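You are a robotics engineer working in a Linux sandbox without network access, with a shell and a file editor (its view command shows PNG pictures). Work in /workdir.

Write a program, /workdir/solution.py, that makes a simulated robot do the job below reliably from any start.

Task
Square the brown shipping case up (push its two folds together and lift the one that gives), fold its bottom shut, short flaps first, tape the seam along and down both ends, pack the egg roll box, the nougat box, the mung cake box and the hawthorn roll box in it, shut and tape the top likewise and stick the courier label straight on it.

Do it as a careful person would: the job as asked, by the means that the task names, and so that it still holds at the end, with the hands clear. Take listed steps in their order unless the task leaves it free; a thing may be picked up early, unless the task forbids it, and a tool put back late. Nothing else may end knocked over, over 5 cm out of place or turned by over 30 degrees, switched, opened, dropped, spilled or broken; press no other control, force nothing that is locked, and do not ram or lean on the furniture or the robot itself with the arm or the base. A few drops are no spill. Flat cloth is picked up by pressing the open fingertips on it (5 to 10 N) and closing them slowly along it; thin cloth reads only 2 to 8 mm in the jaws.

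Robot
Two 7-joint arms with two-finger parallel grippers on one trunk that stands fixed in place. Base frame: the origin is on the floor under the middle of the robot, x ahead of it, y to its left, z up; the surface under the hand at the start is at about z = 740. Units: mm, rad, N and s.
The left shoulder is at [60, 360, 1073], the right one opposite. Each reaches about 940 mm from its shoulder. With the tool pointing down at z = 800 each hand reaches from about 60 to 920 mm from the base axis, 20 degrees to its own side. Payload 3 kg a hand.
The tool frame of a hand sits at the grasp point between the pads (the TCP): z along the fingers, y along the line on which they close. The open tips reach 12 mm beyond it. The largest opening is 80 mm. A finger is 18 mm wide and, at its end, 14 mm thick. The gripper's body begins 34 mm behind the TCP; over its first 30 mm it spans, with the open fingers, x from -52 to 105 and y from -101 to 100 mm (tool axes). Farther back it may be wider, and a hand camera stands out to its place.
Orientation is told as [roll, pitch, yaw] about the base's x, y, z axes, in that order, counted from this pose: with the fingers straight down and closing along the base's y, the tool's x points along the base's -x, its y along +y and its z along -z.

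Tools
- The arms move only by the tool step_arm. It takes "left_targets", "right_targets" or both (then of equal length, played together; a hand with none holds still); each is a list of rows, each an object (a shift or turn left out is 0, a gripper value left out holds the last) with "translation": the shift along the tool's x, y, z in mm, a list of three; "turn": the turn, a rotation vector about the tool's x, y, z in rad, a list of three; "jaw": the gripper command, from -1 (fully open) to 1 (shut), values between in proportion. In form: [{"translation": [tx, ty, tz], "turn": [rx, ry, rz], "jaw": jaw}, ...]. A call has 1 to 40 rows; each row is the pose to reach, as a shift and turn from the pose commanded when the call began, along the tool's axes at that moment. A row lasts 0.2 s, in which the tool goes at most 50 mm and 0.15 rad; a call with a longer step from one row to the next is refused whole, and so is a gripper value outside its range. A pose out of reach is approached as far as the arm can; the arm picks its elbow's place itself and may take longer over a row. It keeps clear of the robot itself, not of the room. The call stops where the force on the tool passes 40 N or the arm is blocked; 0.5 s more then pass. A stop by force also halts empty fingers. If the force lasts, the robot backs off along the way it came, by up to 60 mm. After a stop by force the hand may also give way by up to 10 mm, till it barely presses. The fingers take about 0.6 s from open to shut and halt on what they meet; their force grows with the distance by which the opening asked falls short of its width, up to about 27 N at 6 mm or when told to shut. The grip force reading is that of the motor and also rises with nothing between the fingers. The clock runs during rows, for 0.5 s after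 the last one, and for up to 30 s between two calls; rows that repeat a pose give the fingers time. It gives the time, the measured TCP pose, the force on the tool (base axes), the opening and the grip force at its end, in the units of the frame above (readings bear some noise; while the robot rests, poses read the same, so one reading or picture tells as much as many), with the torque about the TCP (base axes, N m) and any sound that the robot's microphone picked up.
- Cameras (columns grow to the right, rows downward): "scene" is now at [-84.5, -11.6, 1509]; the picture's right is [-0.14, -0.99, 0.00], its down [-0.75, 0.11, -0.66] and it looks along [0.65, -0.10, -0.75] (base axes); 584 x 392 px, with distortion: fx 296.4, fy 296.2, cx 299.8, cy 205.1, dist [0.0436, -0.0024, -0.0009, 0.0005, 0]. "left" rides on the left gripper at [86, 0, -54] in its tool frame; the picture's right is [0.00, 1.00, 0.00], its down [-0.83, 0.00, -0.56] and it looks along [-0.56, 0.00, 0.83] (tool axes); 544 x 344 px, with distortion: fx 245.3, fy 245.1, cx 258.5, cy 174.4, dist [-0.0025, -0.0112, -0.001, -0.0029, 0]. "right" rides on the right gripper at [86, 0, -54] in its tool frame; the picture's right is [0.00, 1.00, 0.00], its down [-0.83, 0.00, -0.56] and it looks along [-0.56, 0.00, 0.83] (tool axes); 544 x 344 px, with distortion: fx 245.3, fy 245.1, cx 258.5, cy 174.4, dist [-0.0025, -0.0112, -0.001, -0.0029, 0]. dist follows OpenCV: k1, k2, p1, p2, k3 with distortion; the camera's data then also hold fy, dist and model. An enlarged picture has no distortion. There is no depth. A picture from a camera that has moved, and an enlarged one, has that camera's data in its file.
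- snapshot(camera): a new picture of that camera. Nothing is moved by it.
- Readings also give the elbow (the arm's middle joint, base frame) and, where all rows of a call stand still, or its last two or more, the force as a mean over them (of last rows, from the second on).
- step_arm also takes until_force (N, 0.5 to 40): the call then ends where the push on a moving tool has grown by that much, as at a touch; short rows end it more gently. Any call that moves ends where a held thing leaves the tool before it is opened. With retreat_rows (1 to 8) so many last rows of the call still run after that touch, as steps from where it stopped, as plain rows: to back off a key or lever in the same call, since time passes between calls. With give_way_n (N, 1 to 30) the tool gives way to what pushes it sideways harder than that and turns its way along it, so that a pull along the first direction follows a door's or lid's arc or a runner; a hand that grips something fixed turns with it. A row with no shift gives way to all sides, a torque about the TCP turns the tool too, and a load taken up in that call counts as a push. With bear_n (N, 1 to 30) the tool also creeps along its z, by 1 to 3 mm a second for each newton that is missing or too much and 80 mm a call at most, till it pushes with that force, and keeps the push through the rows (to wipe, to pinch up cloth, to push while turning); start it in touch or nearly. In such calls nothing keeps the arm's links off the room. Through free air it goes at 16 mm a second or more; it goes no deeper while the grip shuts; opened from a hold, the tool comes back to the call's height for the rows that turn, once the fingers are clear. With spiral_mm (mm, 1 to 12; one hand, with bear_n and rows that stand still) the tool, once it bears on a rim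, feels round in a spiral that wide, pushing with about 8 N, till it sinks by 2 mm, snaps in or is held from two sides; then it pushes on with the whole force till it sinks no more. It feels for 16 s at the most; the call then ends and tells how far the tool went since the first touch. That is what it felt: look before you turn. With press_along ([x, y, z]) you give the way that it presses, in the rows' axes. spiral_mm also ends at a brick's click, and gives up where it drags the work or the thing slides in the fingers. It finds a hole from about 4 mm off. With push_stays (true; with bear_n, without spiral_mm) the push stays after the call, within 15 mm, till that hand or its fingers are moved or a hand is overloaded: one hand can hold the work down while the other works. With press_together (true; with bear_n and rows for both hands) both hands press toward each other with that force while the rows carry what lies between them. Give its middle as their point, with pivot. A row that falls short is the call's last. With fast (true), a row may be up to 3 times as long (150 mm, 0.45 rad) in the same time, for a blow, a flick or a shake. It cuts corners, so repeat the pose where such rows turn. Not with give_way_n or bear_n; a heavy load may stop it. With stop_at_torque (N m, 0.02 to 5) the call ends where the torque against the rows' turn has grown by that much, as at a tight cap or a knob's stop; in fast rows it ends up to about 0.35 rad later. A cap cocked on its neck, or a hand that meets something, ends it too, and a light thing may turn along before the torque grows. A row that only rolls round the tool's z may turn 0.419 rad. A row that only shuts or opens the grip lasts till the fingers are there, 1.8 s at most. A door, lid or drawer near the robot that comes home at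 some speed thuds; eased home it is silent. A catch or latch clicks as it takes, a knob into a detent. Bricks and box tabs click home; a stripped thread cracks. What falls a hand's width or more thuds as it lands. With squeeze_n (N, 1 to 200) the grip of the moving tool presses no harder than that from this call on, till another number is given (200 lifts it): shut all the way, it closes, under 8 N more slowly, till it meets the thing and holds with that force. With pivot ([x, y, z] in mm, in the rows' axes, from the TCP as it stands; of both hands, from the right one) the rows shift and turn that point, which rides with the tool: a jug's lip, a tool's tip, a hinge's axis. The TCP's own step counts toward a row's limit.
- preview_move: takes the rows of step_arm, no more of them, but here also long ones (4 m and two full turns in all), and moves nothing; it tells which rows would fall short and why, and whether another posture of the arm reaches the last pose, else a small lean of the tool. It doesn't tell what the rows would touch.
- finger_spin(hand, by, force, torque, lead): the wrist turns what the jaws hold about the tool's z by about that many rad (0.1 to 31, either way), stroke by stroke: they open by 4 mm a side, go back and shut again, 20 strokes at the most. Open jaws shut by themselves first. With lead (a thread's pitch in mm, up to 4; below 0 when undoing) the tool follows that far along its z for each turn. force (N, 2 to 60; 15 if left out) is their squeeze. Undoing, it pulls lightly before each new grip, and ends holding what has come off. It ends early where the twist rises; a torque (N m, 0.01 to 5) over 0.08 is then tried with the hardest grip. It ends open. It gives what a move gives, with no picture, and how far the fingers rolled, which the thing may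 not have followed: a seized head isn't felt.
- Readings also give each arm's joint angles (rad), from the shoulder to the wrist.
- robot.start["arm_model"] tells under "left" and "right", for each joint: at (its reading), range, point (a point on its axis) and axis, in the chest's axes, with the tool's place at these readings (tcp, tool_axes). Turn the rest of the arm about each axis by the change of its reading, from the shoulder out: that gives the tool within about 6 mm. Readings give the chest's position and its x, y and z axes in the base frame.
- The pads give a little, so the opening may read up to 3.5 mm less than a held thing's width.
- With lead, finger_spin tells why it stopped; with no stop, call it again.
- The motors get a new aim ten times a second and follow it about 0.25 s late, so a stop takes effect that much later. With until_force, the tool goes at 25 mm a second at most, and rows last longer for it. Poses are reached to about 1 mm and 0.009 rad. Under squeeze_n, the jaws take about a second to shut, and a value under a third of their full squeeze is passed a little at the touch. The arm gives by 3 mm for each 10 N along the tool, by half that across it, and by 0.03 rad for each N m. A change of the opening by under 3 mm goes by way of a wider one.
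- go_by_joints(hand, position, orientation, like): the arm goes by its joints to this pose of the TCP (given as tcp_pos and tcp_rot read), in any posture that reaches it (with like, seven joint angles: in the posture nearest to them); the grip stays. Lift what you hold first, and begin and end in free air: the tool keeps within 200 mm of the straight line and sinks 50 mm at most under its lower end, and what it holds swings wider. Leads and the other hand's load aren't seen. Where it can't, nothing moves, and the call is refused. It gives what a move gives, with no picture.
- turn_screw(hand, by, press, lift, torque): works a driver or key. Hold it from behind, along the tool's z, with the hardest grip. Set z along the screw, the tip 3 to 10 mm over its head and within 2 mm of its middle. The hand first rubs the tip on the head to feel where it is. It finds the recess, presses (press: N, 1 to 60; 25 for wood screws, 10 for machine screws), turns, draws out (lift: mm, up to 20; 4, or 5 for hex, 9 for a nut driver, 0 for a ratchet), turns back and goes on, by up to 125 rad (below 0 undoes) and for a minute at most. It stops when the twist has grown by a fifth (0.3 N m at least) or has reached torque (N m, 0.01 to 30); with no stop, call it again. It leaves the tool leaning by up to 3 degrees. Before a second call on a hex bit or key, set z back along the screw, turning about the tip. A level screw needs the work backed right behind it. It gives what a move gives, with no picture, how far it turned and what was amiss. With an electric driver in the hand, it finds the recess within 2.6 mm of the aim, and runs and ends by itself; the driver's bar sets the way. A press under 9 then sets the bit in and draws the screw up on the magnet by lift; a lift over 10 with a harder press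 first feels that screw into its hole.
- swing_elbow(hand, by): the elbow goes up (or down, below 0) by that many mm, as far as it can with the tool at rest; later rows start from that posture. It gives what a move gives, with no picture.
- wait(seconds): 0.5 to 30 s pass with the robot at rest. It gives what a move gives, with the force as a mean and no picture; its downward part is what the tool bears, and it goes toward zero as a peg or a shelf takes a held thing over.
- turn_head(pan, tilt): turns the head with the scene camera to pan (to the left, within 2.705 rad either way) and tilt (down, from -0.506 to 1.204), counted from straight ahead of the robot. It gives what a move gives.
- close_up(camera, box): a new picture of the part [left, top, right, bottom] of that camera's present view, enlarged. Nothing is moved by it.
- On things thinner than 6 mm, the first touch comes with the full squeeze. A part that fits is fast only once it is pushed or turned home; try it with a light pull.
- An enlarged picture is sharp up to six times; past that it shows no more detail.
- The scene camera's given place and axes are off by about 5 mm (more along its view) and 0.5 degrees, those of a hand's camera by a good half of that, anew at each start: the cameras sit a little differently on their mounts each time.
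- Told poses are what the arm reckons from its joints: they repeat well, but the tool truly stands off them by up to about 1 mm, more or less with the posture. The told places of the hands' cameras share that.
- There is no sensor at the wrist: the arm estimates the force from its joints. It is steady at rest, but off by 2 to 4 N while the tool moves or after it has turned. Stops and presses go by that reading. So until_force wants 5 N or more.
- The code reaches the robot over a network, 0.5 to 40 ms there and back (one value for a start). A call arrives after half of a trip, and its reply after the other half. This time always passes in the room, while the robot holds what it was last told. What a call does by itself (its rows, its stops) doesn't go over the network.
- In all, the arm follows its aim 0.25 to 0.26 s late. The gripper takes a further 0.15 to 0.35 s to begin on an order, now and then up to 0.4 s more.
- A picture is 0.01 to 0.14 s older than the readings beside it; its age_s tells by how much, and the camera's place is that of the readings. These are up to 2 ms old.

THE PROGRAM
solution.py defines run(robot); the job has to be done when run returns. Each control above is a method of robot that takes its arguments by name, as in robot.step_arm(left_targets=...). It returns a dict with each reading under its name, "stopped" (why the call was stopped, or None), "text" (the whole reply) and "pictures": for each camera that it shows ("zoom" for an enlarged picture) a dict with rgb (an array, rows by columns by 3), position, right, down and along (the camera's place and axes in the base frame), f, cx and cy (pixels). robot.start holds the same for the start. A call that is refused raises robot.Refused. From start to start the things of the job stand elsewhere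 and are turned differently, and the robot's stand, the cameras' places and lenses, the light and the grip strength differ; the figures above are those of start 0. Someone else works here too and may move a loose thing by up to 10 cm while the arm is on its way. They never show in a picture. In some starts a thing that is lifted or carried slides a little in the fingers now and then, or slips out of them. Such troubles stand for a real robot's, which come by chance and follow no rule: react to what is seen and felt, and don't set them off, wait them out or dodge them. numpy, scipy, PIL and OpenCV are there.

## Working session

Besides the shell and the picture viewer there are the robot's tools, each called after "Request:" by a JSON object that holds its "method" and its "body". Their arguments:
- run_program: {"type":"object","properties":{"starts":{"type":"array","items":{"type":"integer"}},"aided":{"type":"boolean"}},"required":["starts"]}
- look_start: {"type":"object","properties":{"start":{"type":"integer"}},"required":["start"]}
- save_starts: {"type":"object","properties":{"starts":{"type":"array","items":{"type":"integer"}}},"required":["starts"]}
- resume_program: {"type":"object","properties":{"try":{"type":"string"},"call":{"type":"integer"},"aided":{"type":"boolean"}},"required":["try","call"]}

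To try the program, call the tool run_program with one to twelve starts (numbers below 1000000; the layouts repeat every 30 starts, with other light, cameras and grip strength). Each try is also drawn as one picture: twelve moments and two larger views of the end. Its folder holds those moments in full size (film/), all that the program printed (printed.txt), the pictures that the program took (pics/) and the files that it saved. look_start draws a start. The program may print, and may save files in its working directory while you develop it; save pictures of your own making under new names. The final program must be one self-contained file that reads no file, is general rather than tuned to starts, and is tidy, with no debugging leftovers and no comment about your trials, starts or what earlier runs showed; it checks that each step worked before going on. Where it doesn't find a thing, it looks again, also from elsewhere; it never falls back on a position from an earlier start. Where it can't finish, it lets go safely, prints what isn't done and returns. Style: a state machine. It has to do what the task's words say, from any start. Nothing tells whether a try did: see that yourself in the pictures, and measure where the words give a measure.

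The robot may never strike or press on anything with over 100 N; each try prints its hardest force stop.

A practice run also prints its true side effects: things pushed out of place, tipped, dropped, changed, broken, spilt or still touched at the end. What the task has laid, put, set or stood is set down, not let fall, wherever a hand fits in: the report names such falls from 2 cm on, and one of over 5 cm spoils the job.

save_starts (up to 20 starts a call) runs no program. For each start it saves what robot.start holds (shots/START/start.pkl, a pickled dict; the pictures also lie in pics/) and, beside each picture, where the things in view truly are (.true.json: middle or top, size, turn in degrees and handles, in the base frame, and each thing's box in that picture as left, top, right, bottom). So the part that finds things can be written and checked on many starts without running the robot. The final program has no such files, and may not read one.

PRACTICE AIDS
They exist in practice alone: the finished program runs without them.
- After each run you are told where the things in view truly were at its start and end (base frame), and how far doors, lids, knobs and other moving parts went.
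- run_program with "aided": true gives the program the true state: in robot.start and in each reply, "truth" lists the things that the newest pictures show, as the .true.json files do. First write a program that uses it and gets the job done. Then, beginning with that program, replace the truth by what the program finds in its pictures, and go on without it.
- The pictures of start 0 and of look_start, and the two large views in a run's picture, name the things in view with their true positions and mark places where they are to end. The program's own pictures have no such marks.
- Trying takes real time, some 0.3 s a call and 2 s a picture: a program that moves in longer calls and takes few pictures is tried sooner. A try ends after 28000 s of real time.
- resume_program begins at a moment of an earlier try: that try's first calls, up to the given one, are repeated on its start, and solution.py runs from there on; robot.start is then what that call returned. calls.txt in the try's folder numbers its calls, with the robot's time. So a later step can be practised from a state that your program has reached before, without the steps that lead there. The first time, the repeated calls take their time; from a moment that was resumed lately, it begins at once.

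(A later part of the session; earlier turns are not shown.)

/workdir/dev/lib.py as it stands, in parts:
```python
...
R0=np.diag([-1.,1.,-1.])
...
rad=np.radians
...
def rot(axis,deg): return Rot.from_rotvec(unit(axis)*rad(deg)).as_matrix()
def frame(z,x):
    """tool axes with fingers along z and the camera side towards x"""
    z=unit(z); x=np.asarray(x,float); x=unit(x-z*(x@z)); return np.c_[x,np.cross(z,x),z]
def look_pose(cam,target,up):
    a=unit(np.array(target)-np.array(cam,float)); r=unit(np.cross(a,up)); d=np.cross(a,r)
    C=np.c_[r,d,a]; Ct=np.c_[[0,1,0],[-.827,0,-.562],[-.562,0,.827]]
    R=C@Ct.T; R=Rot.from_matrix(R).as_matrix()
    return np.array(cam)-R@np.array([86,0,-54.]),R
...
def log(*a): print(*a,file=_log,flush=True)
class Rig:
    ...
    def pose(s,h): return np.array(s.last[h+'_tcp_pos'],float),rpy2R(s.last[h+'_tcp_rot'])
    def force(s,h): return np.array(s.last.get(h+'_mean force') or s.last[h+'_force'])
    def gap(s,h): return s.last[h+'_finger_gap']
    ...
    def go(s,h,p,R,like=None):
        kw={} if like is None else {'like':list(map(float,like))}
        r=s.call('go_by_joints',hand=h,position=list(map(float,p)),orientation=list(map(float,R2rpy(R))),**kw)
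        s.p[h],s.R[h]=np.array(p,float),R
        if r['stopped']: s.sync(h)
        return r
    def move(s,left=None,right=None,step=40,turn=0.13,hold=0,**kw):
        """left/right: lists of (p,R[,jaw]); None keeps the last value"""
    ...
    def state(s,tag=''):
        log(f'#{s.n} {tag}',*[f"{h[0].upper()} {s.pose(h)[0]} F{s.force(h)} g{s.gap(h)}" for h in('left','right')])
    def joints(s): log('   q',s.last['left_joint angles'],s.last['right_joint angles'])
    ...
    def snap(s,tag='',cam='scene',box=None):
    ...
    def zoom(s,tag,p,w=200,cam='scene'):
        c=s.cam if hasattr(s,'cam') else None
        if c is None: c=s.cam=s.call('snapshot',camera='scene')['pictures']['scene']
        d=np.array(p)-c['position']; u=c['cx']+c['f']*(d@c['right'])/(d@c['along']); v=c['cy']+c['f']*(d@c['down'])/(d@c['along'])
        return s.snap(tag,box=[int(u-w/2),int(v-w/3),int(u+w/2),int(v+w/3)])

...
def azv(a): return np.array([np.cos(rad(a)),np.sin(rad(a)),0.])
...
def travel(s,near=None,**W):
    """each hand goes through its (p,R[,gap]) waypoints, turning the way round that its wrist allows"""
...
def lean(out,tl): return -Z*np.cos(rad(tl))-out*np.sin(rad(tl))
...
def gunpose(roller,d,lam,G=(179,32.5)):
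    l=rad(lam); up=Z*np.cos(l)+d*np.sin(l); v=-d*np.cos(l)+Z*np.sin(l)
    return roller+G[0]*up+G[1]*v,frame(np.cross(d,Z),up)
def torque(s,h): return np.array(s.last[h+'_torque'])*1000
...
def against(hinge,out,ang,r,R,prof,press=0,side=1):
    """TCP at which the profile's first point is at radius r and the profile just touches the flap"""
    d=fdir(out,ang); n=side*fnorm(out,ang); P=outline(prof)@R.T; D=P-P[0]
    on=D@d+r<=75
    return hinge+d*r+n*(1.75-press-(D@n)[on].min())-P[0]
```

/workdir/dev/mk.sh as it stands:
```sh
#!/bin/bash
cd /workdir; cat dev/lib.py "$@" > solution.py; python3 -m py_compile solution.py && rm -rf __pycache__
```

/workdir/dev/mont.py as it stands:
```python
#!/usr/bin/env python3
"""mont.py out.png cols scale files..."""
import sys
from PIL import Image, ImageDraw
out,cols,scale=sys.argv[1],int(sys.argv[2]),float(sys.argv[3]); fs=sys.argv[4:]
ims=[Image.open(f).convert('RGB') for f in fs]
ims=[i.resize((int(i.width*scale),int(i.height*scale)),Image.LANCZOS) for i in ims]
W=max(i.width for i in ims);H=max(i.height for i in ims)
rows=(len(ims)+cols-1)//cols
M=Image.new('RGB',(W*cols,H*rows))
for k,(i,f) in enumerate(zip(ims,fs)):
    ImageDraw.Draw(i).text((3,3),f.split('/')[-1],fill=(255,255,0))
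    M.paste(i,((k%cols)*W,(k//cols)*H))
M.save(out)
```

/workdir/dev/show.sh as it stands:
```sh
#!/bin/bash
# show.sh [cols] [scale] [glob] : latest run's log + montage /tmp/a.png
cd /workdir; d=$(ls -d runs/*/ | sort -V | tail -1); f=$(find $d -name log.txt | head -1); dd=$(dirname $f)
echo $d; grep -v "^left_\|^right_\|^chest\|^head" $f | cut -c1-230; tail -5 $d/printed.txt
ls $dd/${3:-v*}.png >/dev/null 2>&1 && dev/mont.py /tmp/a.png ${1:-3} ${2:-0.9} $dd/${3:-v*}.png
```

View /tmp/a.png

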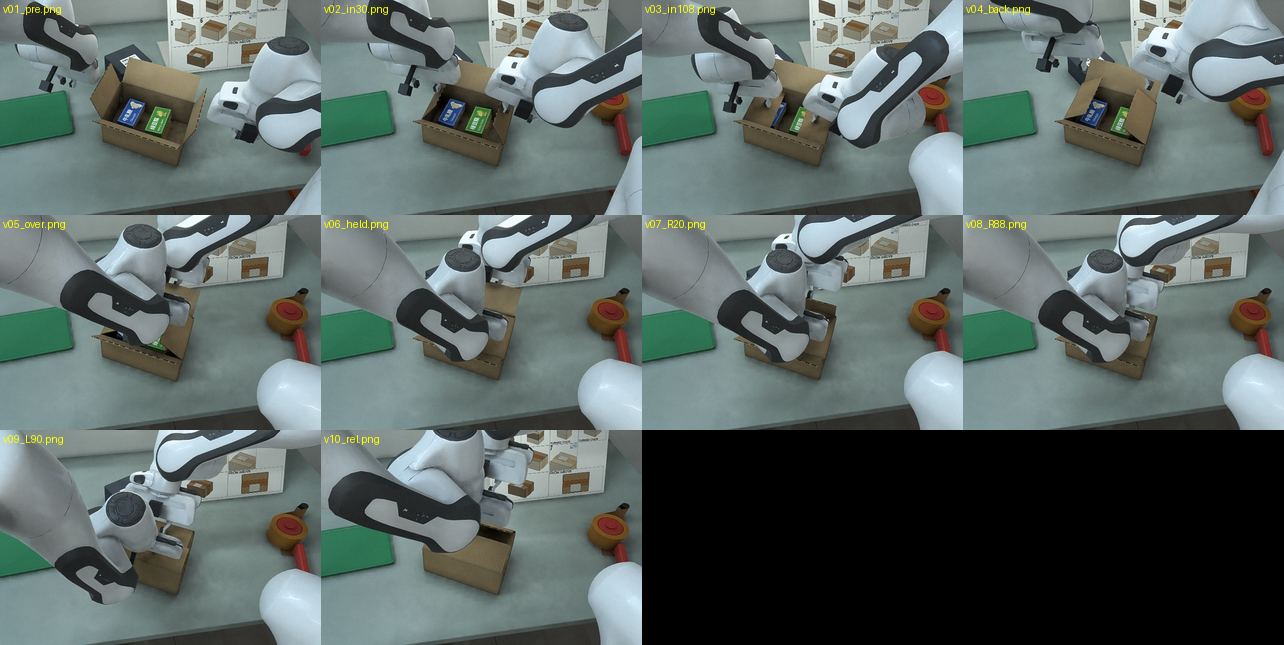

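```bash
cd /workdir
cat > dev/e18.py <<'E'
def run(robot):
    g=Rig(robot); V=[470,-200,830]
    a=azv(-120.6); b=np.cross(Z,a); H=np.array([476.5,-168.5,845.3])
    C=np.array([510.5,-619.5,769]); u=azv(-19.7); v=np.cross(Z,u)
    P=C-75*u-25.5*v; R=frame(-Z,-u)
    G=lambda x,z,lam:gunpose(H+x*a+z*Z,a,lam)
    def hold(z,yaw,x=45,y=0,tl=25):
        o=rot(Z,yaw)@-b; R=frame(lean(o,tl),o); return H+x*a+y*b+z*Z-R@[8,0,12],R,80
    def st(t):
        F=g.force('right'); log(g.n,t,'F a,b,z',np.array([F@a,F@b,F[2]]),'Tb',round(g.torque('right')@b),'gap',g.gap('right'),'L',g.force('left'),g.pose('left')[0])
    g.travel(right=[(g.p['right']+100*b+30*Z,None),([560,-450,1050],R0)],left=[(g.p['left']-100*b,None),([400,100,1050],None)])
    g.go('right',[560,-450,1050],R0,like=[-.1,0,0,2.2,0,1,0])
    g.travel(right=[(P+200*Z,R,56),(P+60*Z,R)]); g.snap('gun','right')
    g.move(right=[(P,R)],step=15,hold=1); g.move(right=(P,R,0),hold=6)
    g.move(right=[(P+20*Z,R),(P+200*Z,R)],step=25); g.snap('held','right')
    g.travel(right=[(P+300*Z,R),([600,-300,1100],frame(-Z,-b)),(G(-170,60,0)[0],None),G(-170,60,0)]); g.joints()
    g.go('right',*G(-170,60,0),like=[-.4,1.2,1.18,1.3,.45,1.81,1.25]); g.joints()
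    g.travel(left=[hold(130,38,y=-60),hold(90,38),hold(62,38)]); g.joints()
    g.move(left=[hold(30,32),hold(5,26),hold(-3.5,26)],step=5,hold=3); g.zoom('held',V,300); g.joints()
    g.move(right=[G(-150,-52,0),G(-132,-52,0)],step=20,hold=4); st('near'); g.snap('near','right')
    for x in(-126,-124,-122,-120.5,-119):
        g.move(right=[G(x,-52,0)],step=3,hold=3); st(f'wall{x}')
    g.move(right=[G(-119,-30,0)],step=3,hold=3); st('up')
    g.move(right=[G(-119,-4,0)],step=3,hold=3); st('up')
    g.move(right=[G(-110-9*np.cos(rad(t)),-2.5+11.5*np.sin(rad(t)),-t/9) for t in range(15,91,15)],step=3,hold=3); st('edge')
    g.move(right=[G(-75,9,-10)],step=5,hold=3); st('top')
    g.move(right=[G(-40,9,-10)],step=5,hold=3); st('top')
    g.move(left=[hold(15,26),hold(15,0,10,-56,26),hold(4,0,10,-56,26)],step=15); g.move(left=hold(-1.5,0,10,-56,26),step=2,hold=3); st('aside')
    g.move(right=[G(30,9,-10)],step=6,hold=3); st('top')
    g.move(right=[G(106,9,-10)],step=6,hold=3); st('top'); g.joints()
    g.move(right=[G(114,9.5,-10),G(124,8,0),G(128,4,20),G(128,0,58)],step=8,turn=.08,hold=3); st('lean'); g.joints()
    g.move(right=[G(126,-8,58),G(120,-12,58)],step=3,hold=3); st('edge')
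    g.move(right=[G(120,-30,58)],step=4,hold=3); st('down')
    g.move(right=[G(120,-56,58)],step=4,hold=3); st('down'); g.joints(); g.zoom('down',V,260)
    for lam in(50,44,38,32,26):
        g.move(right=[G(122+max(0,41-lam)*.45,-56,lam)],step=4,hold=3); st(f'lam{lam}')
    g.move(right=[G(160,-40,26),G(170,40,26)],left=[(g.p['left']+60*Z,None),(g.p['left']+100*Z-120*b,None)],step=20)
    g.travel(left=[([400,200,1100],R0)])
    g.travel(right=[G(0,120,0),G(-170,120,0)]); g.joints()
    g.travel(right=[(G(-170,70,0)[0],frame(-Z,-b)),([600,-300,1100],None),(P+300*Z,R)]); g.joints(); g.state('over')
    g.move(right=[(P+20*Z,R)],step=30); g.move(right=[(P+0.5*Z,R)],step=4,hold=2)
    g.move(right=[(None,None,56)],hold=4); g.move(right=[(P+200*Z,R)]); g.zoom('top',H,150)
    g.travel(right=[look_pose([640,-330,900],[680,-170,800],Z)]); g.snap('feeder','right'); g.joints()
E
dev/mk.sh dev/e18.py; tail -1 runs/041_start0/calls.txt
```

```text
235 477.1 s close_up
```

Request:
{"method": "resume_program", "body": {"try": "041_start0", "call": 235, "aided": true}}

```text
start 0: the program ran to its end; ended at 603 s after 51 calls; force stops 0; side effects: none; picture: runs/042_start0/film.png
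truly, at the start (base frame, mm): brown shipping case middle [445.0, -214.0, 742.0], turned -74.0 degrees; egg roll box middle [613.0, 237.0, 767.0], turned -82.0 degrees; brown shipping case inside top [402.0, -226.0, 818.0], turned -74.0 degrees; nougat box middle [530.0, 229.0, 763.0], turned -87.0 degrees; mung cake box middle [624.0, 119.0, 765.0], turned -88.0 degrees; hawthorn roll box middle [541.0, 111.0, 766.0], turned -83.0 degrees; courier label middle [695.0, -169.0, 815.0], turned -65.0 degrees; brown shipping case back wall middle [485.0, -358.0, 751.0], turned to 178.0 degrees (shut 90.0, open 0.0); brown shipping case back top flap middle [571.0, -334.0, 751.0], turned to 0.0 degrees (shut 90.0, open 0.0); brown shipping case back bottom flap middle [399.0, -382.0, 751.0], turned to 0.0 degrees (shut 90.0, open 0.0); green order tray middle [577.0, 174.0, 746.0], turned -175.0 degrees; brown shipping case front top flap middle [530.0, -190.0, 742.0], turned to 0.0 degrees (shut 90.0, open 0.0); brown shipping case left wall middle [435.0, -180.0, 748.0], turned to 2.0 degrees (shut 90.0, open 0.0); brown shipping case front bottom flap middle [359.0, -237.0, 742.0], turned to 0.0 degrees (shut 90.0, open 0.0); brown shipping case left top flap middle [517.0, -157.0, 748.0], turned to 0.0 degrees (shut 90.0, open 0.0); brown shipping case left bottom flap middle [354.0, -202.0, 748.0], turned to 0.0 degrees (shut 90.0, open 0.0)
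truly, at the end (base frame, mm): brown shipping case middle [452.0, -246.0, 792.0], turned -141.0 degrees; egg roll box middle [451.0, -151.0, 766.0], turned -49.0 degrees; brown shipping case inside top [404.0, -186.0, 748.0], turned -141.0 degrees; nougat box middle [443.0, -156.0, 800.0], turned -52.0 degrees; mung cake box middle [386.0, -204.0, 799.0], turned -48.0 degrees; hawthorn roll box middle [379.0, -208.0, 764.0], turned -49.0 degrees; courier label middle [695.0, -169.0, 815.0], turned -65.0 degrees; label feeder middle [729.0, -152.0, 777.0], turned -65.0 degrees; brown shipping case left wall middle [489.0, -118.0, 792.0], turned to 87.4 degrees (shut 90.0, open 0.0); brown shipping case front top flap middle [428.0, -216.0, 843.0], turned to 90.0 degrees (shut 90.0, open 0.0); brown shipping case left top flap middle [460.0, -143.0, 839.0], turned to 89.7 degrees (shut 90.0, open 0.0); brown shipping case left bottom flap middle [460.0, -143.0, 745.0], turned to 89.7 degrees (shut 90.0, open 0.0); brown shipping case front bottom flap middle [428.0, -216.0, 742.0], turned to 90.0 degrees (shut 90.0, open 0.0); shipping case leaflet middle [807.0, -502.0, 873.0], turned -89.0 degrees; brown shipping case back top flap middle [375.0, -160.0, 843.0], turned to 90.0 degrees (shut 90.0, open 0.0); brown shipping case back bottom flap middle [375.0, -160.0, 742.0], turned to 90.0 degrees (shut 90.0, open 0.0)
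truly, parts that move: brown shipping case back wall turns from 90 (shut) to 0 (open) degrees: 178 at the start, 92.5 to 178 on the way, 92.6 at the end; brown shipping case back top flap turns from 90 (shut) to 0 (open) degrees: 0 at the start, -51.9 to 90.2 on the way, 90 at the end; brown shipping case back bottom flap turns from 90 (shut) to 0 (open) degrees: 0 at the start, 0 to 90 on the way, 90 at the end; brown shipping case front top flap turns from 90 (shut) to 0 (open) degrees: 0 at the start, -44.9 to 90.3 on the way, 90 at the end; brown shipping case left wall turns from 90 (shut) to 0 (open) degrees: 2 at the start, 2 to 87.5 on the way, 87.4 at the end; brown shipping case front bottom flap turns from 90 (shut) to 0 (open) degrees: 0 at the start, 0 to 90.1 on the way, 90 at the end; brown shipping case left top flap turns from 90 (shut) to 0 (open) degrees: 0 at the start, -21.6 to 103.3 on the way, 89.7 at the end; brown shipping case left bottom flap turns from 90 (shut) to 0 (open) degrees: 0 at the start, 0 to 89.8 on the way, 89.7 at the end
solution.py:184: UserWarning: Gimbal lock detected. Setting third angle to zero since it is not possible to uniquely determine all angles.
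  g.go('right',*G(-170,60,0),like=[-.4,1.2,1.18,1.3,.45,1.81,1.25]); g.joints()
```

```bash
cd /workdir && dev/show.sh 3 0.8 | grep -v "^     case"
```

```text
runs/042_start0/
#4 gun L [ 399.7  100.1 1050.1] F[ 0.9 -0.4  1.1] g40.0 R [ 430.4 -618.6  828.8] F[ 2.6 -0.1  0.1] g56.0
#8 held L [ 400.1   99.7 1049.9] F[ 1.4 -0.6  0.4] g40.0 R [ 430.9 -618.   968.7] F[ 3.3 -1.2 -5.7] g21.8
   q [1.045, -0.508, -0.4, 2.69, -0.372, 0.658, 0.386] [-0.04, 0.995, 0.606, 1.077, 0.834, 2.049, 1.164]
   q [1.045, -0.508, -0.4, 2.69, -0.372, 0.658, 0.386] [-0.253, 1.196, 1.079, 1.117, 0.487, 1.901, 1.321]
   q [1.133, 0.539, -0.124, 1.768, -0.518, 0.728, 1.534] [-0.251, 1.194, 1.077, 1.117, 0.487, 1.901, 1.319]
#14 held L [ 458.1 -209.9  870.3] F[-1.   1.1 24.8] g80.1 R [ 579.3    6.  1084.3] F[ 1.1  3.6 -4.6] g21.8
   q [1.093, 0.606, -0.122, 1.836, -0.6, 0.464, 1.459] [-0.251, 1.194, 1.077, 1.117, 0.487, 1.902, 1.319]
15 near F a,b,z [-3.3 -0.6 -3.5] Tb -217 gap 21.8 L [ 0.1  0.5 23.8] [ 458.1 -210.   869.9]
#16 near L [ 458.1 -210.   869.9] F[ 0.1  0.5 23.8] g80.1 R [560.3 -26.8 972.5] F[ 1.2  3.1 -3.5] g21.8
17 wall-126 F a,b,z [-6.5 -0.1 -5.1] Tb 191 gap 21.8 L [ 0.9  1.  23.4] [ 458.2 -210.   869.9]
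  SOUND 18 heard rip
18 wall-124 F a,b,z [-7.8 -1.5 -5.4] Tb 350 gap 22.0 L [ 1.4  0.7 23.1] [ 458.2 -210.1  869.9]
19 wall-122 F a,b,z [-8.8 -1.3 -3.4] Tb 534 gap 22.0 L [ 1.1  0.5 23.1] [ 458.2 -210.1  869.9]
  SOUND 20 heard snap, rip
20 wall-120.5 F a,b,z [-9.5  0.3 -4.2] Tb 612 gap 22.1 L [ 1.6  0.3 22.9] [ 458.1 -210.1  869.9]
21 wall-119 F a,b,z [-9.8 -0.8 -3.6] Tb 627 gap 22.3 L [ 1.8  0.4 23.1] [ 458.1 -210.1  869.9]
  SOUND 22 heard snap, rip
22 up F a,b,z [-8.8 -1.  -5.2] Tb 449 gap 22.3 L [ 1.4  0.  23.2] [ 458.1 -210.2  869.8]
  SOUND 23 heard rip
23 up F a,b,z [-8.5 -1.2 -3.7] Tb 523 gap 22.3 L [ 2.  -0.6 22.1] [ 458.1 -210.3  869.7]
24 edge F a,b,z [-9.1 -1.1 -1.2] Tb 578 gap 22.3 L [ 1.4 -0.8 22. ] [ 458.1 -210.3  869.6]
25 top F a,b,z [-13.5   0.1  10.8] Tb 771 gap 25.9 L [ 2.2 -0.6 21.5] [ 458.  -210.2  869.5]
26 top F a,b,z [-15.6   2.9  13.7] Tb 1994 gap 30.0 L [ 1.9  0.1 21.6] [ 457.9 -210.2  869.5]
28 aside F a,b,z [-9.3  0.3 -1.1] Tb 772 gap 30.0 L [-2.7 -5.2  8.6] [ 423.8 -151.5  862.5]
  SOUND 29 heard rip
29 top F a,b,z [-15.6   2.7   7.3] Tb 2224 gap 35.8 L [-3.2 -2.5  6.1] [ 424.1 -150.4  860.8]
30 top F a,b,z [-27.1   3.1  -5. ] Tb 2595 gap 48.2 L [-12.6 -14.6   4.9] [ 417.4 -156.9  861. ]
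   q [1.03, 0.468, -0.117, 2.133, -0.81, 0.175, 1.166] [-0.913, 0.813, 1.075, 1.948, 0.438, 1.857, 1.002]
  SOUND 31 heard snap
31 lean F a,b,z [-2.   0.   1.6] Tb 31 gap 24.2 L [-2.4  0.9  5.9] [ 424.8 -149.1  859.6]
   q [1.002, 0.468, -0.11, 2.142, -0.798, 0.159, 1.145] [-1.534, 1.058, 1.22, 2.183, -0.045, 2.037, -0.073]
32 edge F a,b,z [-0.5 -0.   6.2] Tb 1009 gap 25.1 L [-2.2  0.5  5.5] [ 424.8 -149.1  859.6]
33 down F a,b,z [0.7 0.5 5.8] Tb 1016 gap 27.2 L [-2.1  0.1  5.2] [ 424.9 -149.   859.6]
34 down F a,b,z [-0.3 -0.7  6.5] Tb 1347 gap 30.8 L [-2.   0.4  4.8] [ 424.9 -149.   859.7]
   q [1.002, 0.468, -0.11, 2.142, -0.798, 0.159, 1.145] [-1.461, 1.15, 1.122, 2.15, -0.136, 1.972, -0.129]
#35 down L [ 424.9 -149.   859.7] F[-2.   0.4  4.8] g79.8 R [ 346.6 -387.5  913.5] F[-0.4  0.7  6.5] g30.8
36 lam50 F a,b,z [-0.9 -0.3  7.8] Tb 1491 gap 32.2 L [-1.4 -0.1  5.5] [ 424.9 -149.   859.7]
37 lam44 F a,b,z [ 0.9 -0.1  8.2] Tb 1547 gap 33.3 L [-1.1 -0.7  5.8] [ 425.  -149.   859.7]
38 lam38 F a,b,z [-1.1 -0.4 10.1] Tb 1723 gap 34.9 L [-1.3 -0.4  4.9] [ 425.  -149.   859.7]
39 lam32 F a,b,z [-1.2 -0.8 10.6] Tb 1869 gap 36.5 L [-1.3 -0.4  4.5] [ 425.  -148.9  859.6]
40 lam26 F a,b,z [-0.3 -0.5 15.2] Tb 2388 gap 38.6 L [-0.8 -0.6  4.6] [ 425.  -148.9  859.6]
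   q [0.84, -0.597, -0.349, 2.536, -0.213, 1.182, 0.628] [-0.239, 1.108, 1.066, 1.084, 0.581, 1.937, 1.381]
   q [0.838, -0.597, -0.349, 2.536, -0.213, 1.18, 0.627] [-0.824, -0.288, 0.206, 2.384, 0.063, 1.042, -0.311]
#44 over L [ 400.1  200.  1100. ] F[ 1.8  0.6 -0.6] g79.9 R [ 430.7 -618.5 1068.8] F[ 1.6  0.1 -5.9] g21.8
#49 top L [ 400.1  199.6 1100. ] F[ 0.6 -0.4  1.9] g79.9 R [ 431.4 -618.7  968.4] F[ 2.9 -0.7 -2.3] g55.9
#51 feeder L [ 399.8  199.9 1100.1] F[-0.5  0.5  1.5] g79.9 R [ 654.3 -273.6  817.5] F[2.8 4.2 1.4] g55.9
   q [0.838, -0.597, -0.349, 2.536, -0.213, 1.18, 0.627] [-0.672, 0.981, 0.51, 1.866, 1.311, 1.279, 0.428]
solution.py:184: UserWarning: Gimbal lock detected. Setting third angle to zero since it is not possible to uniquely determine all angles.
  g.go('right',*G(-170,60,0),like=[-.4,1.2,1.18,1.3,.45,1.81,1.25]); g.joints()
```

View /tmp/a.png

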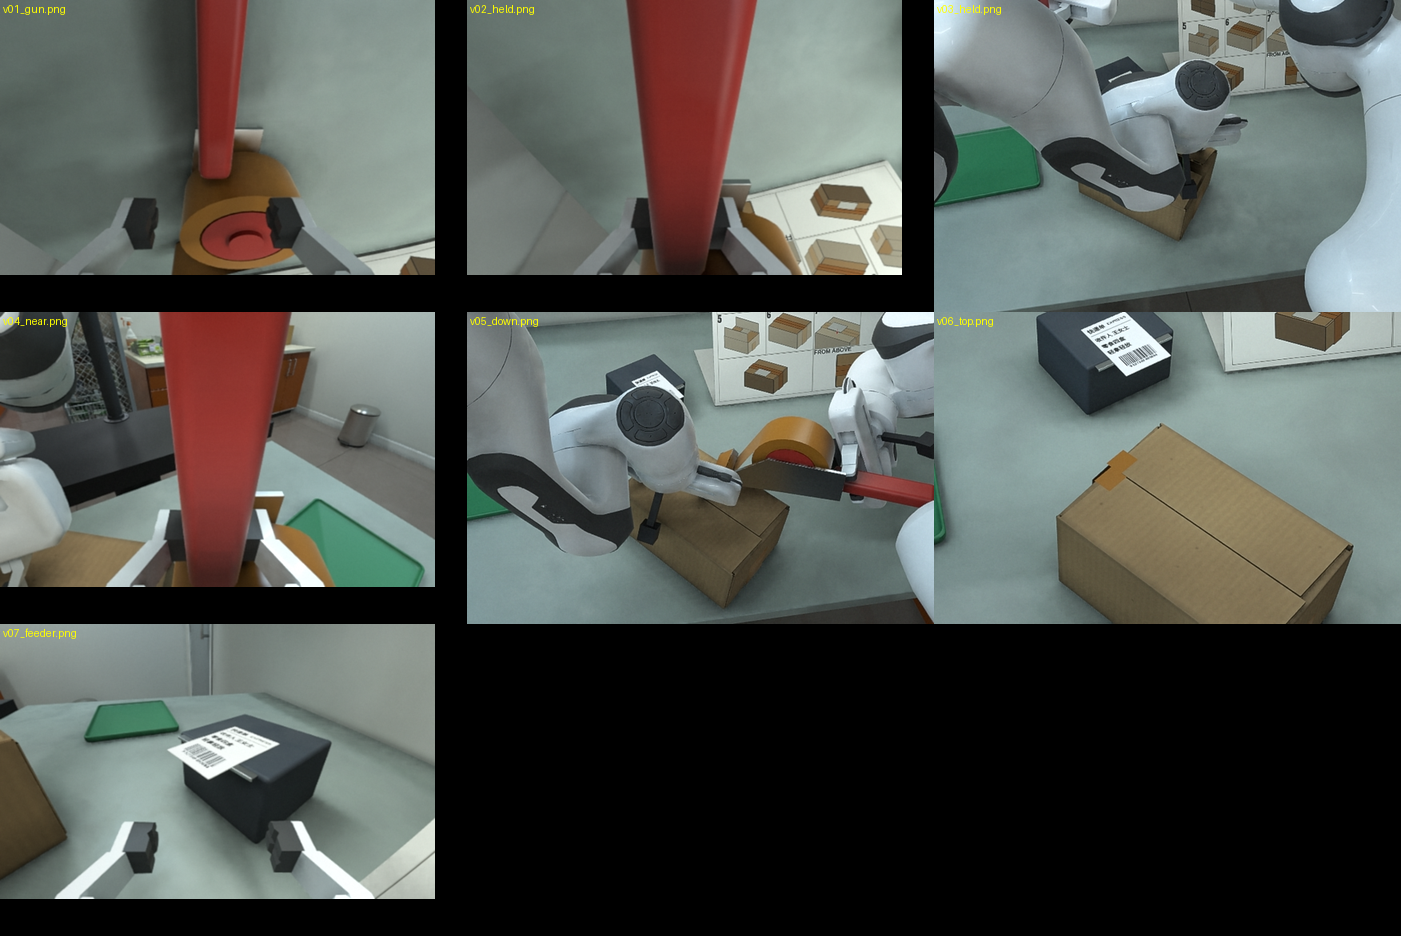

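```bash
cd /workdir
for r in 033 034 035 036; do echo == $r; grep -v "^     case\|^   q\|^#" $(find runs/${r}_start0 -name log.txt) | cut -c1-120; done; ls runs/042_start0/film; sed -n 248,268p runs/042_start0/calls.txt
```

```text
== 033
     T [-120.  210.  180.]
     T [-270.   40.  430.]
     T [-270.  -10.  250.]
     T [-100.  170.  260.]
     T [-240.  210.  200.]
     T [-360.   10.  370.]
     T [-390.   40.  280.]
     T [-280.   50.  430.]
  SOUND 9 heard rip
== 034
1 near F a,b,z [-2.2 -0.6 -5.6] Tb -209 gap 21.8 L [ 0.   1.  16.3] [ 439.2 -203.5  933.2]
2 wall-122 F a,b,z [-4.7 -1.3 -5.2] Tb -285 gap 21.8 L [ 0.1  1.1 17.2] [ 439.2 -203.6  933.2]
3 wall-119 F a,b,z [-4.6  0.3 -3.9] Tb -62 gap 21.8 L [-0.1  1.2 17.6] [ 439.2 -203.6  933.2]
4 wall-117 F a,b,z [-6.3  0.3 -3. ] Tb 361 gap 21.8 L [ 0.6  1.6 17.4] [ 439.2 -203.6  933.2]
  SOUND 5 heard rip
5 wall-115 F a,b,z [-7.8 -0.3 -4.6] Tb 559 gap 22.0 L [ 0.8  1.3 17.4] [ 439.1 -203.7  933.2]
6 up F a,b,z [-7.3 -1.2 -5.1] Tb 413 gap 22.0 L [ 0.5  0.4 17.6] [ 439.1 -203.8  933.2]
  SOUND 7 heard rip
7 up F a,b,z [-7.3 -0.9 -3.4] Tb 340 gap 22.0 L [ 0.6  0.3 16.8] [ 439.1 -203.9  933.2]
  SOUND 8 heard rip
8 edge F a,b,z [-6.1 -0.8  1.3] Tb 102 gap 21.8 L [ 1.3  1.2 17.1] [ 439.  -203.8  933.2]
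  SOUND 9 heard rip
9 top F a,b,z [-5.4 -0.5  6.3] Tb -40 gap 21.8 L [ 0.3  0.6 17.1] [ 438.5 -203.4  933. ]
  SOUND 10 heard rip
10 top F a,b,z [-5.  -1.7  7.4] Tb -66 gap 21.8 L [-0.8  0.7 17.5] [ 438.3 -203.3  933. ]
14 free F a,b,z [-5.1 -1.4  7.8] Tb -202 gap 21.8 L [ 0.7 -1.4  1.7] [ 329.   200.5 1096.3]
== 035
2 aside F a,b,z [-5.5 -1.6  8. ] Tb -142 gap 21.8 L [-0.7  4.2 23.6] [ 395.6 -160.2  933.4]
  SOUND 3 heard rip, rip
3 top F a,b,z [-4.5 -0.2  9.9] Tb 381 gap 22.0 L [ 0.9  2.  21.6] [ 395.3 -160.1  933.3]
  SOUND 4 heard rip, rip, rip, rip
4 top F a,b,z [-2.6 -0.4  2.4] Tb 322 gap 22.4 L [ 1.   1.5 20.8] [ 395.5 -160.3  933.4]
5 edge F a,b,z [-0.1 -1.1  4.7] Tb 696 gap 23.2 L [ 0.9  2.4 22.1] [ 395.5 -160.3  933.4]
6 down F a,b,z [-0.   0.2  6.1] Tb 1003 gap 26.3 L [ 0.2  1.9 22.2] [ 395.4 -160.3  933.4]
  SOUND 7 heard rip
7 down F a,b,z [-0.2  0.  11. ] Tb 1692 gap 29.5 L [-0.2  2.6 22.1] [ 395.2 -160.2  933.3]
10 lam50 F a,b,z [ 6.7  2.8 13.6] Tb 1783 gap 30.0 L [-0.8  3.3 22.1] [ 394.3 -159.7  933.5]
  SOUND 11 heard rip
11 lam44 F a,b,z [ 3.3  3.1 16. ] Tb 2131 gap 30.7 L [-2.9  5.6 22.1] [ 393.9 -159.4  933.4]
12 lam38 F a,b,z [-0.5  5.  15.3] Tb 2160 gap 32.1 L [-3.1  6.5 23.5] [ 394.  -159.5  933.4]
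13 lam32 F a,b,z [ 0.6  4.3 16.4] Tb 2489 gap 33.6 L [-3.2  5.5 22.9] [ 393.9 -159.5  933.4]
14 lam26 F a,b,z [-0.5  1.3 17.6] Tb 2518 gap 35.8 L [-2.   4.2 22.9] [ 394.4 -159.8  933.4]
== 036
2 aside F a,b,z [-5.3 -2.4  7.6] Tb -135 gap 21.8 L [ 0.7  0.2 21.6] [ 406.3 -143.9  933.4]
  SOUND 3 heard rip, rip, rip
3 top F a,b,z [-5.  -1.5  7.4] Tb 235 gap 27.3 L [-1.4 -2.6 18.3] [ 403.9 -146.   933.2]
  SOUND 4 heard rip, rip
4 lean F a,b,z [-1.  -1.2 -3.8] Tb -432 gap 22.4 L [-1.  -2.2 19.2] [ 404.7 -146.3  933.3]
  SOUND 5 heard rip
5 edge F a,b,z [ 3.9 -0.  -3.2] Tb -985 gap 22.4 L [-1.1 -1.9 18.7] [ 405.  -146.1  933.3]
6 down F a,b,z [ 2.2 -0.2 -1.7] Tb -882 gap 22.4 L [-0.2 -1.6 19.9] [ 405.1 -146.1  933.3]
  SOUND 7 heard rip
7 down F a,b,z [ 3.7 -0.5 -3.5] Tb -895 gap 22.4 L [ 0.2 -1.3 20. ] [ 405.2 -146.   933.3]
10 lam50 F a,b,z [-1.3 -1.3 -4.3] Tb -468 gap 22.4 L [-0.5 -2.  19.9] [ 405.2 -146.   933.3]
11 lam44 F a,b,z [-0.5 -0.4 -3.6] Tb -563 gap 22.4 L [-0.4 -1.6 19.6] [ 405.2 -146.   933.3]
  SOUND 12 heard snap
12 lam38 F a,b,z [ 2.5 -0.2 -2.8] Tb -816 gap 22.4 L [ 0.6 -2.  19.3] [ 405.2 -145.9  933.3]
13 lam32 F a,b,z [-0.9 -0.9 -4.7] Tb -637 gap 22.4 L [-0.4 -1.  18.9] [ 405.2 -145.9  933.3]
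14 lam26 F a,b,z [ 2.3  0.1 -0.5] Tb -779 gap 22.4 L [-0.1 -0.6 20. ] [ 405.3 -145.7  933.4]
00_426s.png
01_448s.png
02_448s.png
03_474s.png
04_504s.png
05_514s.png
06_514s.png
07_542s.png
08_571s.png
09_603s.png
10_603s.png
11_603s.png
248 513.6 s snapshot
249 513.6 s close_up
250 516.5 s step_arm
251 516.5 s snapshot
252 518.2 s step_arm
253 519.5 s step_arm
254 520.9 s step_arm
255 522.2 s step_arm
256 523.6 s step_arm
257 526.3 s step_arm
258 529.3 s step_arm
259 532.4 s step_arm
260 535.2 s step_arm
261 537.7 s step_arm
262 539.9 s step_arm
263 541.6 s step_arm
264 545.1 s step_arm
265 548.9 s step_arm
266 556.6 s step_arm
267 559.0 s step_arm
268 561.1 s step_arm
```

```bash
cd /workdir && grep -A1 "^#1[46] " runs/042_start0/*/log.txt runs/042_start0/log.txt 2>/dev/null | cut -c1-200; cat > dev/e19.py <<'E'
def run(robot):
    g=Rig(robot); V=[470,-200,830]
    g.travel(left=[look_pose([640,30,900],[490,-120,810],Z)]); g.snap('wall','left',[170,90,370,240])
    g.travel(left=[([450,200,1000],R0)])
    g.travel(right=[look_pose([620,-480,860],[600,-700,770],Z)]); g.snap('gunhead','right')
    g.travel(right=[(g.p['right']+100*Z,None),look_pose([560,-690,900],[585,-700,770],[1,0,0])]); g.snap('gunhead2','right')
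E
dev/mk.sh dev/e19.py; tail -1 runs/042_start0/calls.txt
```

```text
runs/042_start0/log.txt:#14 held L [ 458.1 -209.9  870.3] F[-1.   1.1 24.8] g80.1 R [ 579.3    6.  1084.3] F[ 1.1  3.6 -4.6] g21.8
runs/042_start0/log.txt-     case [530.0, -206.0, 792.0] -129.0 90 btf=84 bw=92 fBf=90 ftf=67 ltf=89 rBf=90 rtf=90 rw=88
--
runs/042_start0/log.txt:#16 near L [ 458.1 -210.   869.9] F[ 0.1  0.5 23.8] g80.1 R [560.3 -26.8 972.5] F[ 1.2  3.1 -3.5] g21.8
runs/042_start0/log.txt-     case [530.0, -207.0, 792.0] -129.0 90 btf=84 bw=92 fBf=90 ftf=68 ltf=89 rBf=90 rtf=90 rw=88
286 603.3 s snapshot
```

Request:
{"method": "resume_program", "body": {"try": "042_start0", "call": 286, "aided": true}}

```text
start 0: the program ran to its end; ended at 627 s after 8 calls; force stops 1, the hardest at 40 N; side effects: order gun is still touched; picture: runs/043_start0/film.png
truly, at the start (base frame, mm): brown shipping case middle [445.0, -214.0, 742.0], turned -74.0 degrees; egg roll box middle [613.0, 237.0, 767.0], turned -82.0 degrees; brown shipping case inside top [402.0, -226.0, 818.0], turned -74.0 degrees; nougat box middle [530.0, 229.0, 763.0], turned -87.0 degrees; mung cake box middle [624.0, 119.0, 765.0], turned -88.0 degrees; hawthorn roll box middle [541.0, 111.0, 766.0], turned -83.0 degrees; courier label middle [695.0, -169.0, 815.0], turned -65.0 degrees; brown shipping case back wall middle [485.0, -358.0, 751.0], turned to 178.0 degrees (shut 90.0, open 0.0); brown shipping case back top flap middle [571.0, -334.0, 751.0], turned to 0.0 degrees (shut 90.0, open 0.0); brown shipping case back bottom flap middle [399.0, -382.0, 751.0], turned to 0.0 degrees (shut 90.0, open 0.0); green order tray middle [577.0, 174.0, 746.0], turned -175.0 degrees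; brown shipping case front top flap middle [530.0, -190.0, 742.0], turned to 0.0 degrees (shut 90.0, open 0.0); brown shipping case left wall middle [435.0, -180.0, 748.0], turned to 2.0 degrees (shut 90.0, open 0.0); brown shipping case front bottom flap middle [359.0, -237.0, 742.0], turned to 0.0 degrees (shut 90.0, open 0.0); brown shipping case left top flap middle [517.0, -157.0, 748.0], turned to 0.0 degrees (shut 90.0, open 0.0); brown shipping case left bottom flap middle [354.0, -202.0, 748.0], turned to 0.0 degrees (shut 90.0, open 0.0)
truly, at the end (base frame, mm): brown shipping case middle [446.0, -262.0, 792.0], turned -141.0 degrees; nougat box middle [437.0, -173.0, 800.0], turned -53.0 degrees; mung cake box middle [378.0, -222.0, 799.0], turned -49.0 degrees; courier label middle [695.0, -169.0, 815.0], turned -65.0 degrees; red tape gun middle [465.0, -636.0, 769.0], turned -18.0 degrees; brown shipping case left wall middle [483.0, -134.0, 792.0], turned to 87.4 degrees (shut 90.0, open 0.0); brown shipping case left top flap middle [454.0, -159.0, 840.0], turned to 88.8 degrees (shut 90.0, open 0.0); label feeder middle [729.0, -152.0, 777.0], turned -65.0 degrees; green order tray middle [577.0, 174.0, 746.0], turned -175.0 degrees; brown shipping case left bottom flap middle [454.0, -159.0, 745.0], turned to 89.7 degrees (shut 90.0, open 0.0); brown shipping case back top flap middle [364.0, -169.0, 866.0], turned to 52.1 degrees (shut 90.0, open 0.0); brown shipping case front top flap middle [427.0, -238.0, 866.0], turned to 52.7 degrees (shut 90.0, open 0.0); brown shipping case back wall middle [345.0, -146.0, 792.0], turned to 92.6 degrees (shut 90.0, open 0.0); brown shipping case front bottom flap middle [422.0, -232.0, 742.0], turned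 to 90.0 degrees (shut 90.0, open 0.0); shipping case leaflet middle [807.0, -502.0, 873.0], turned -89.0 degrees; brown shipping case right top flap middle [337.0, -249.0, 840.0], turned to 88.7 degrees (shut 90.0, open 0.0)
truly, parts that move: brown shipping case back wall turns from 90 (shut) to 0 (open) degrees: 178 at the start, 92.5 to 178 on the way, 92.6 at the end; brown shipping case back top flap turns from 90 (shut) to 0 (open) degrees: 0 at the start, 0 to 89.6 on the way, 52.1 at the end; brown shipping case back bottom flap turns from 90 (shut) to 0 (open) degrees: 0 at the start, 0 to 0 on the way, 0 at the end; brown shipping case front top flap turns from 90 (shut) to 0 (open) degrees: 0 at the start, 0 to 90.3 on the way, 52.7 at the end; brown shipping case left wall turns from 90 (shut) to 0 (open) degrees: 2 at the start, 2 to 87.5 on the way, 87.4 at the end; brown shipping case front bottom flap turns from 90 (shut) to 0 (open) degrees: 0 at the start, 0 to 90 on the way, 90 at the end; brown shipping case left top flap turns from 90 (shut) to 0 (open) degrees: 0 at the start, 0 to 90 on the way, 88.8 at the end; brown shipping case left bottom flap turns from 90 (shut) to 0 (open) degrees: 0 at the start, 0 to 89.7 on the way, 89.7 at the end
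```

```bash
cd /workdir && dev/show.sh 3 1 | grep -v "^     case"
```

```text
runs/043_start0/
#2 wall L [590.9 -19.4 829.8] F[3.1 0.9 1.5] g79.9 R [ 654.2 -273.9  817.6] F[ 2.6  5.1 -2.5] g55.9
  STOP 3 step_arm stopped in row 2 (left hand): the arm was blocked; the commanded pose is now the measured 
  STOP 5 step_arm stopped in row 17 (right hand): the force on the tool passed its limit at 40 N (the readin
#6 gunhead L [588.4 -18.2 827.6] F[3.2 1.3 1.8] g79.9 R [ 620.5 -529.4  794. ] F[-1.3 -1.2  4.2] g55.9
#8 gunhead2 L [588.3 -17.9 827.8] F[4.9 1.5 0.9] g79.9 R [ 538.2 -697.5  810.8] F[ 2.6 -3.8 23.1] g56.1
```

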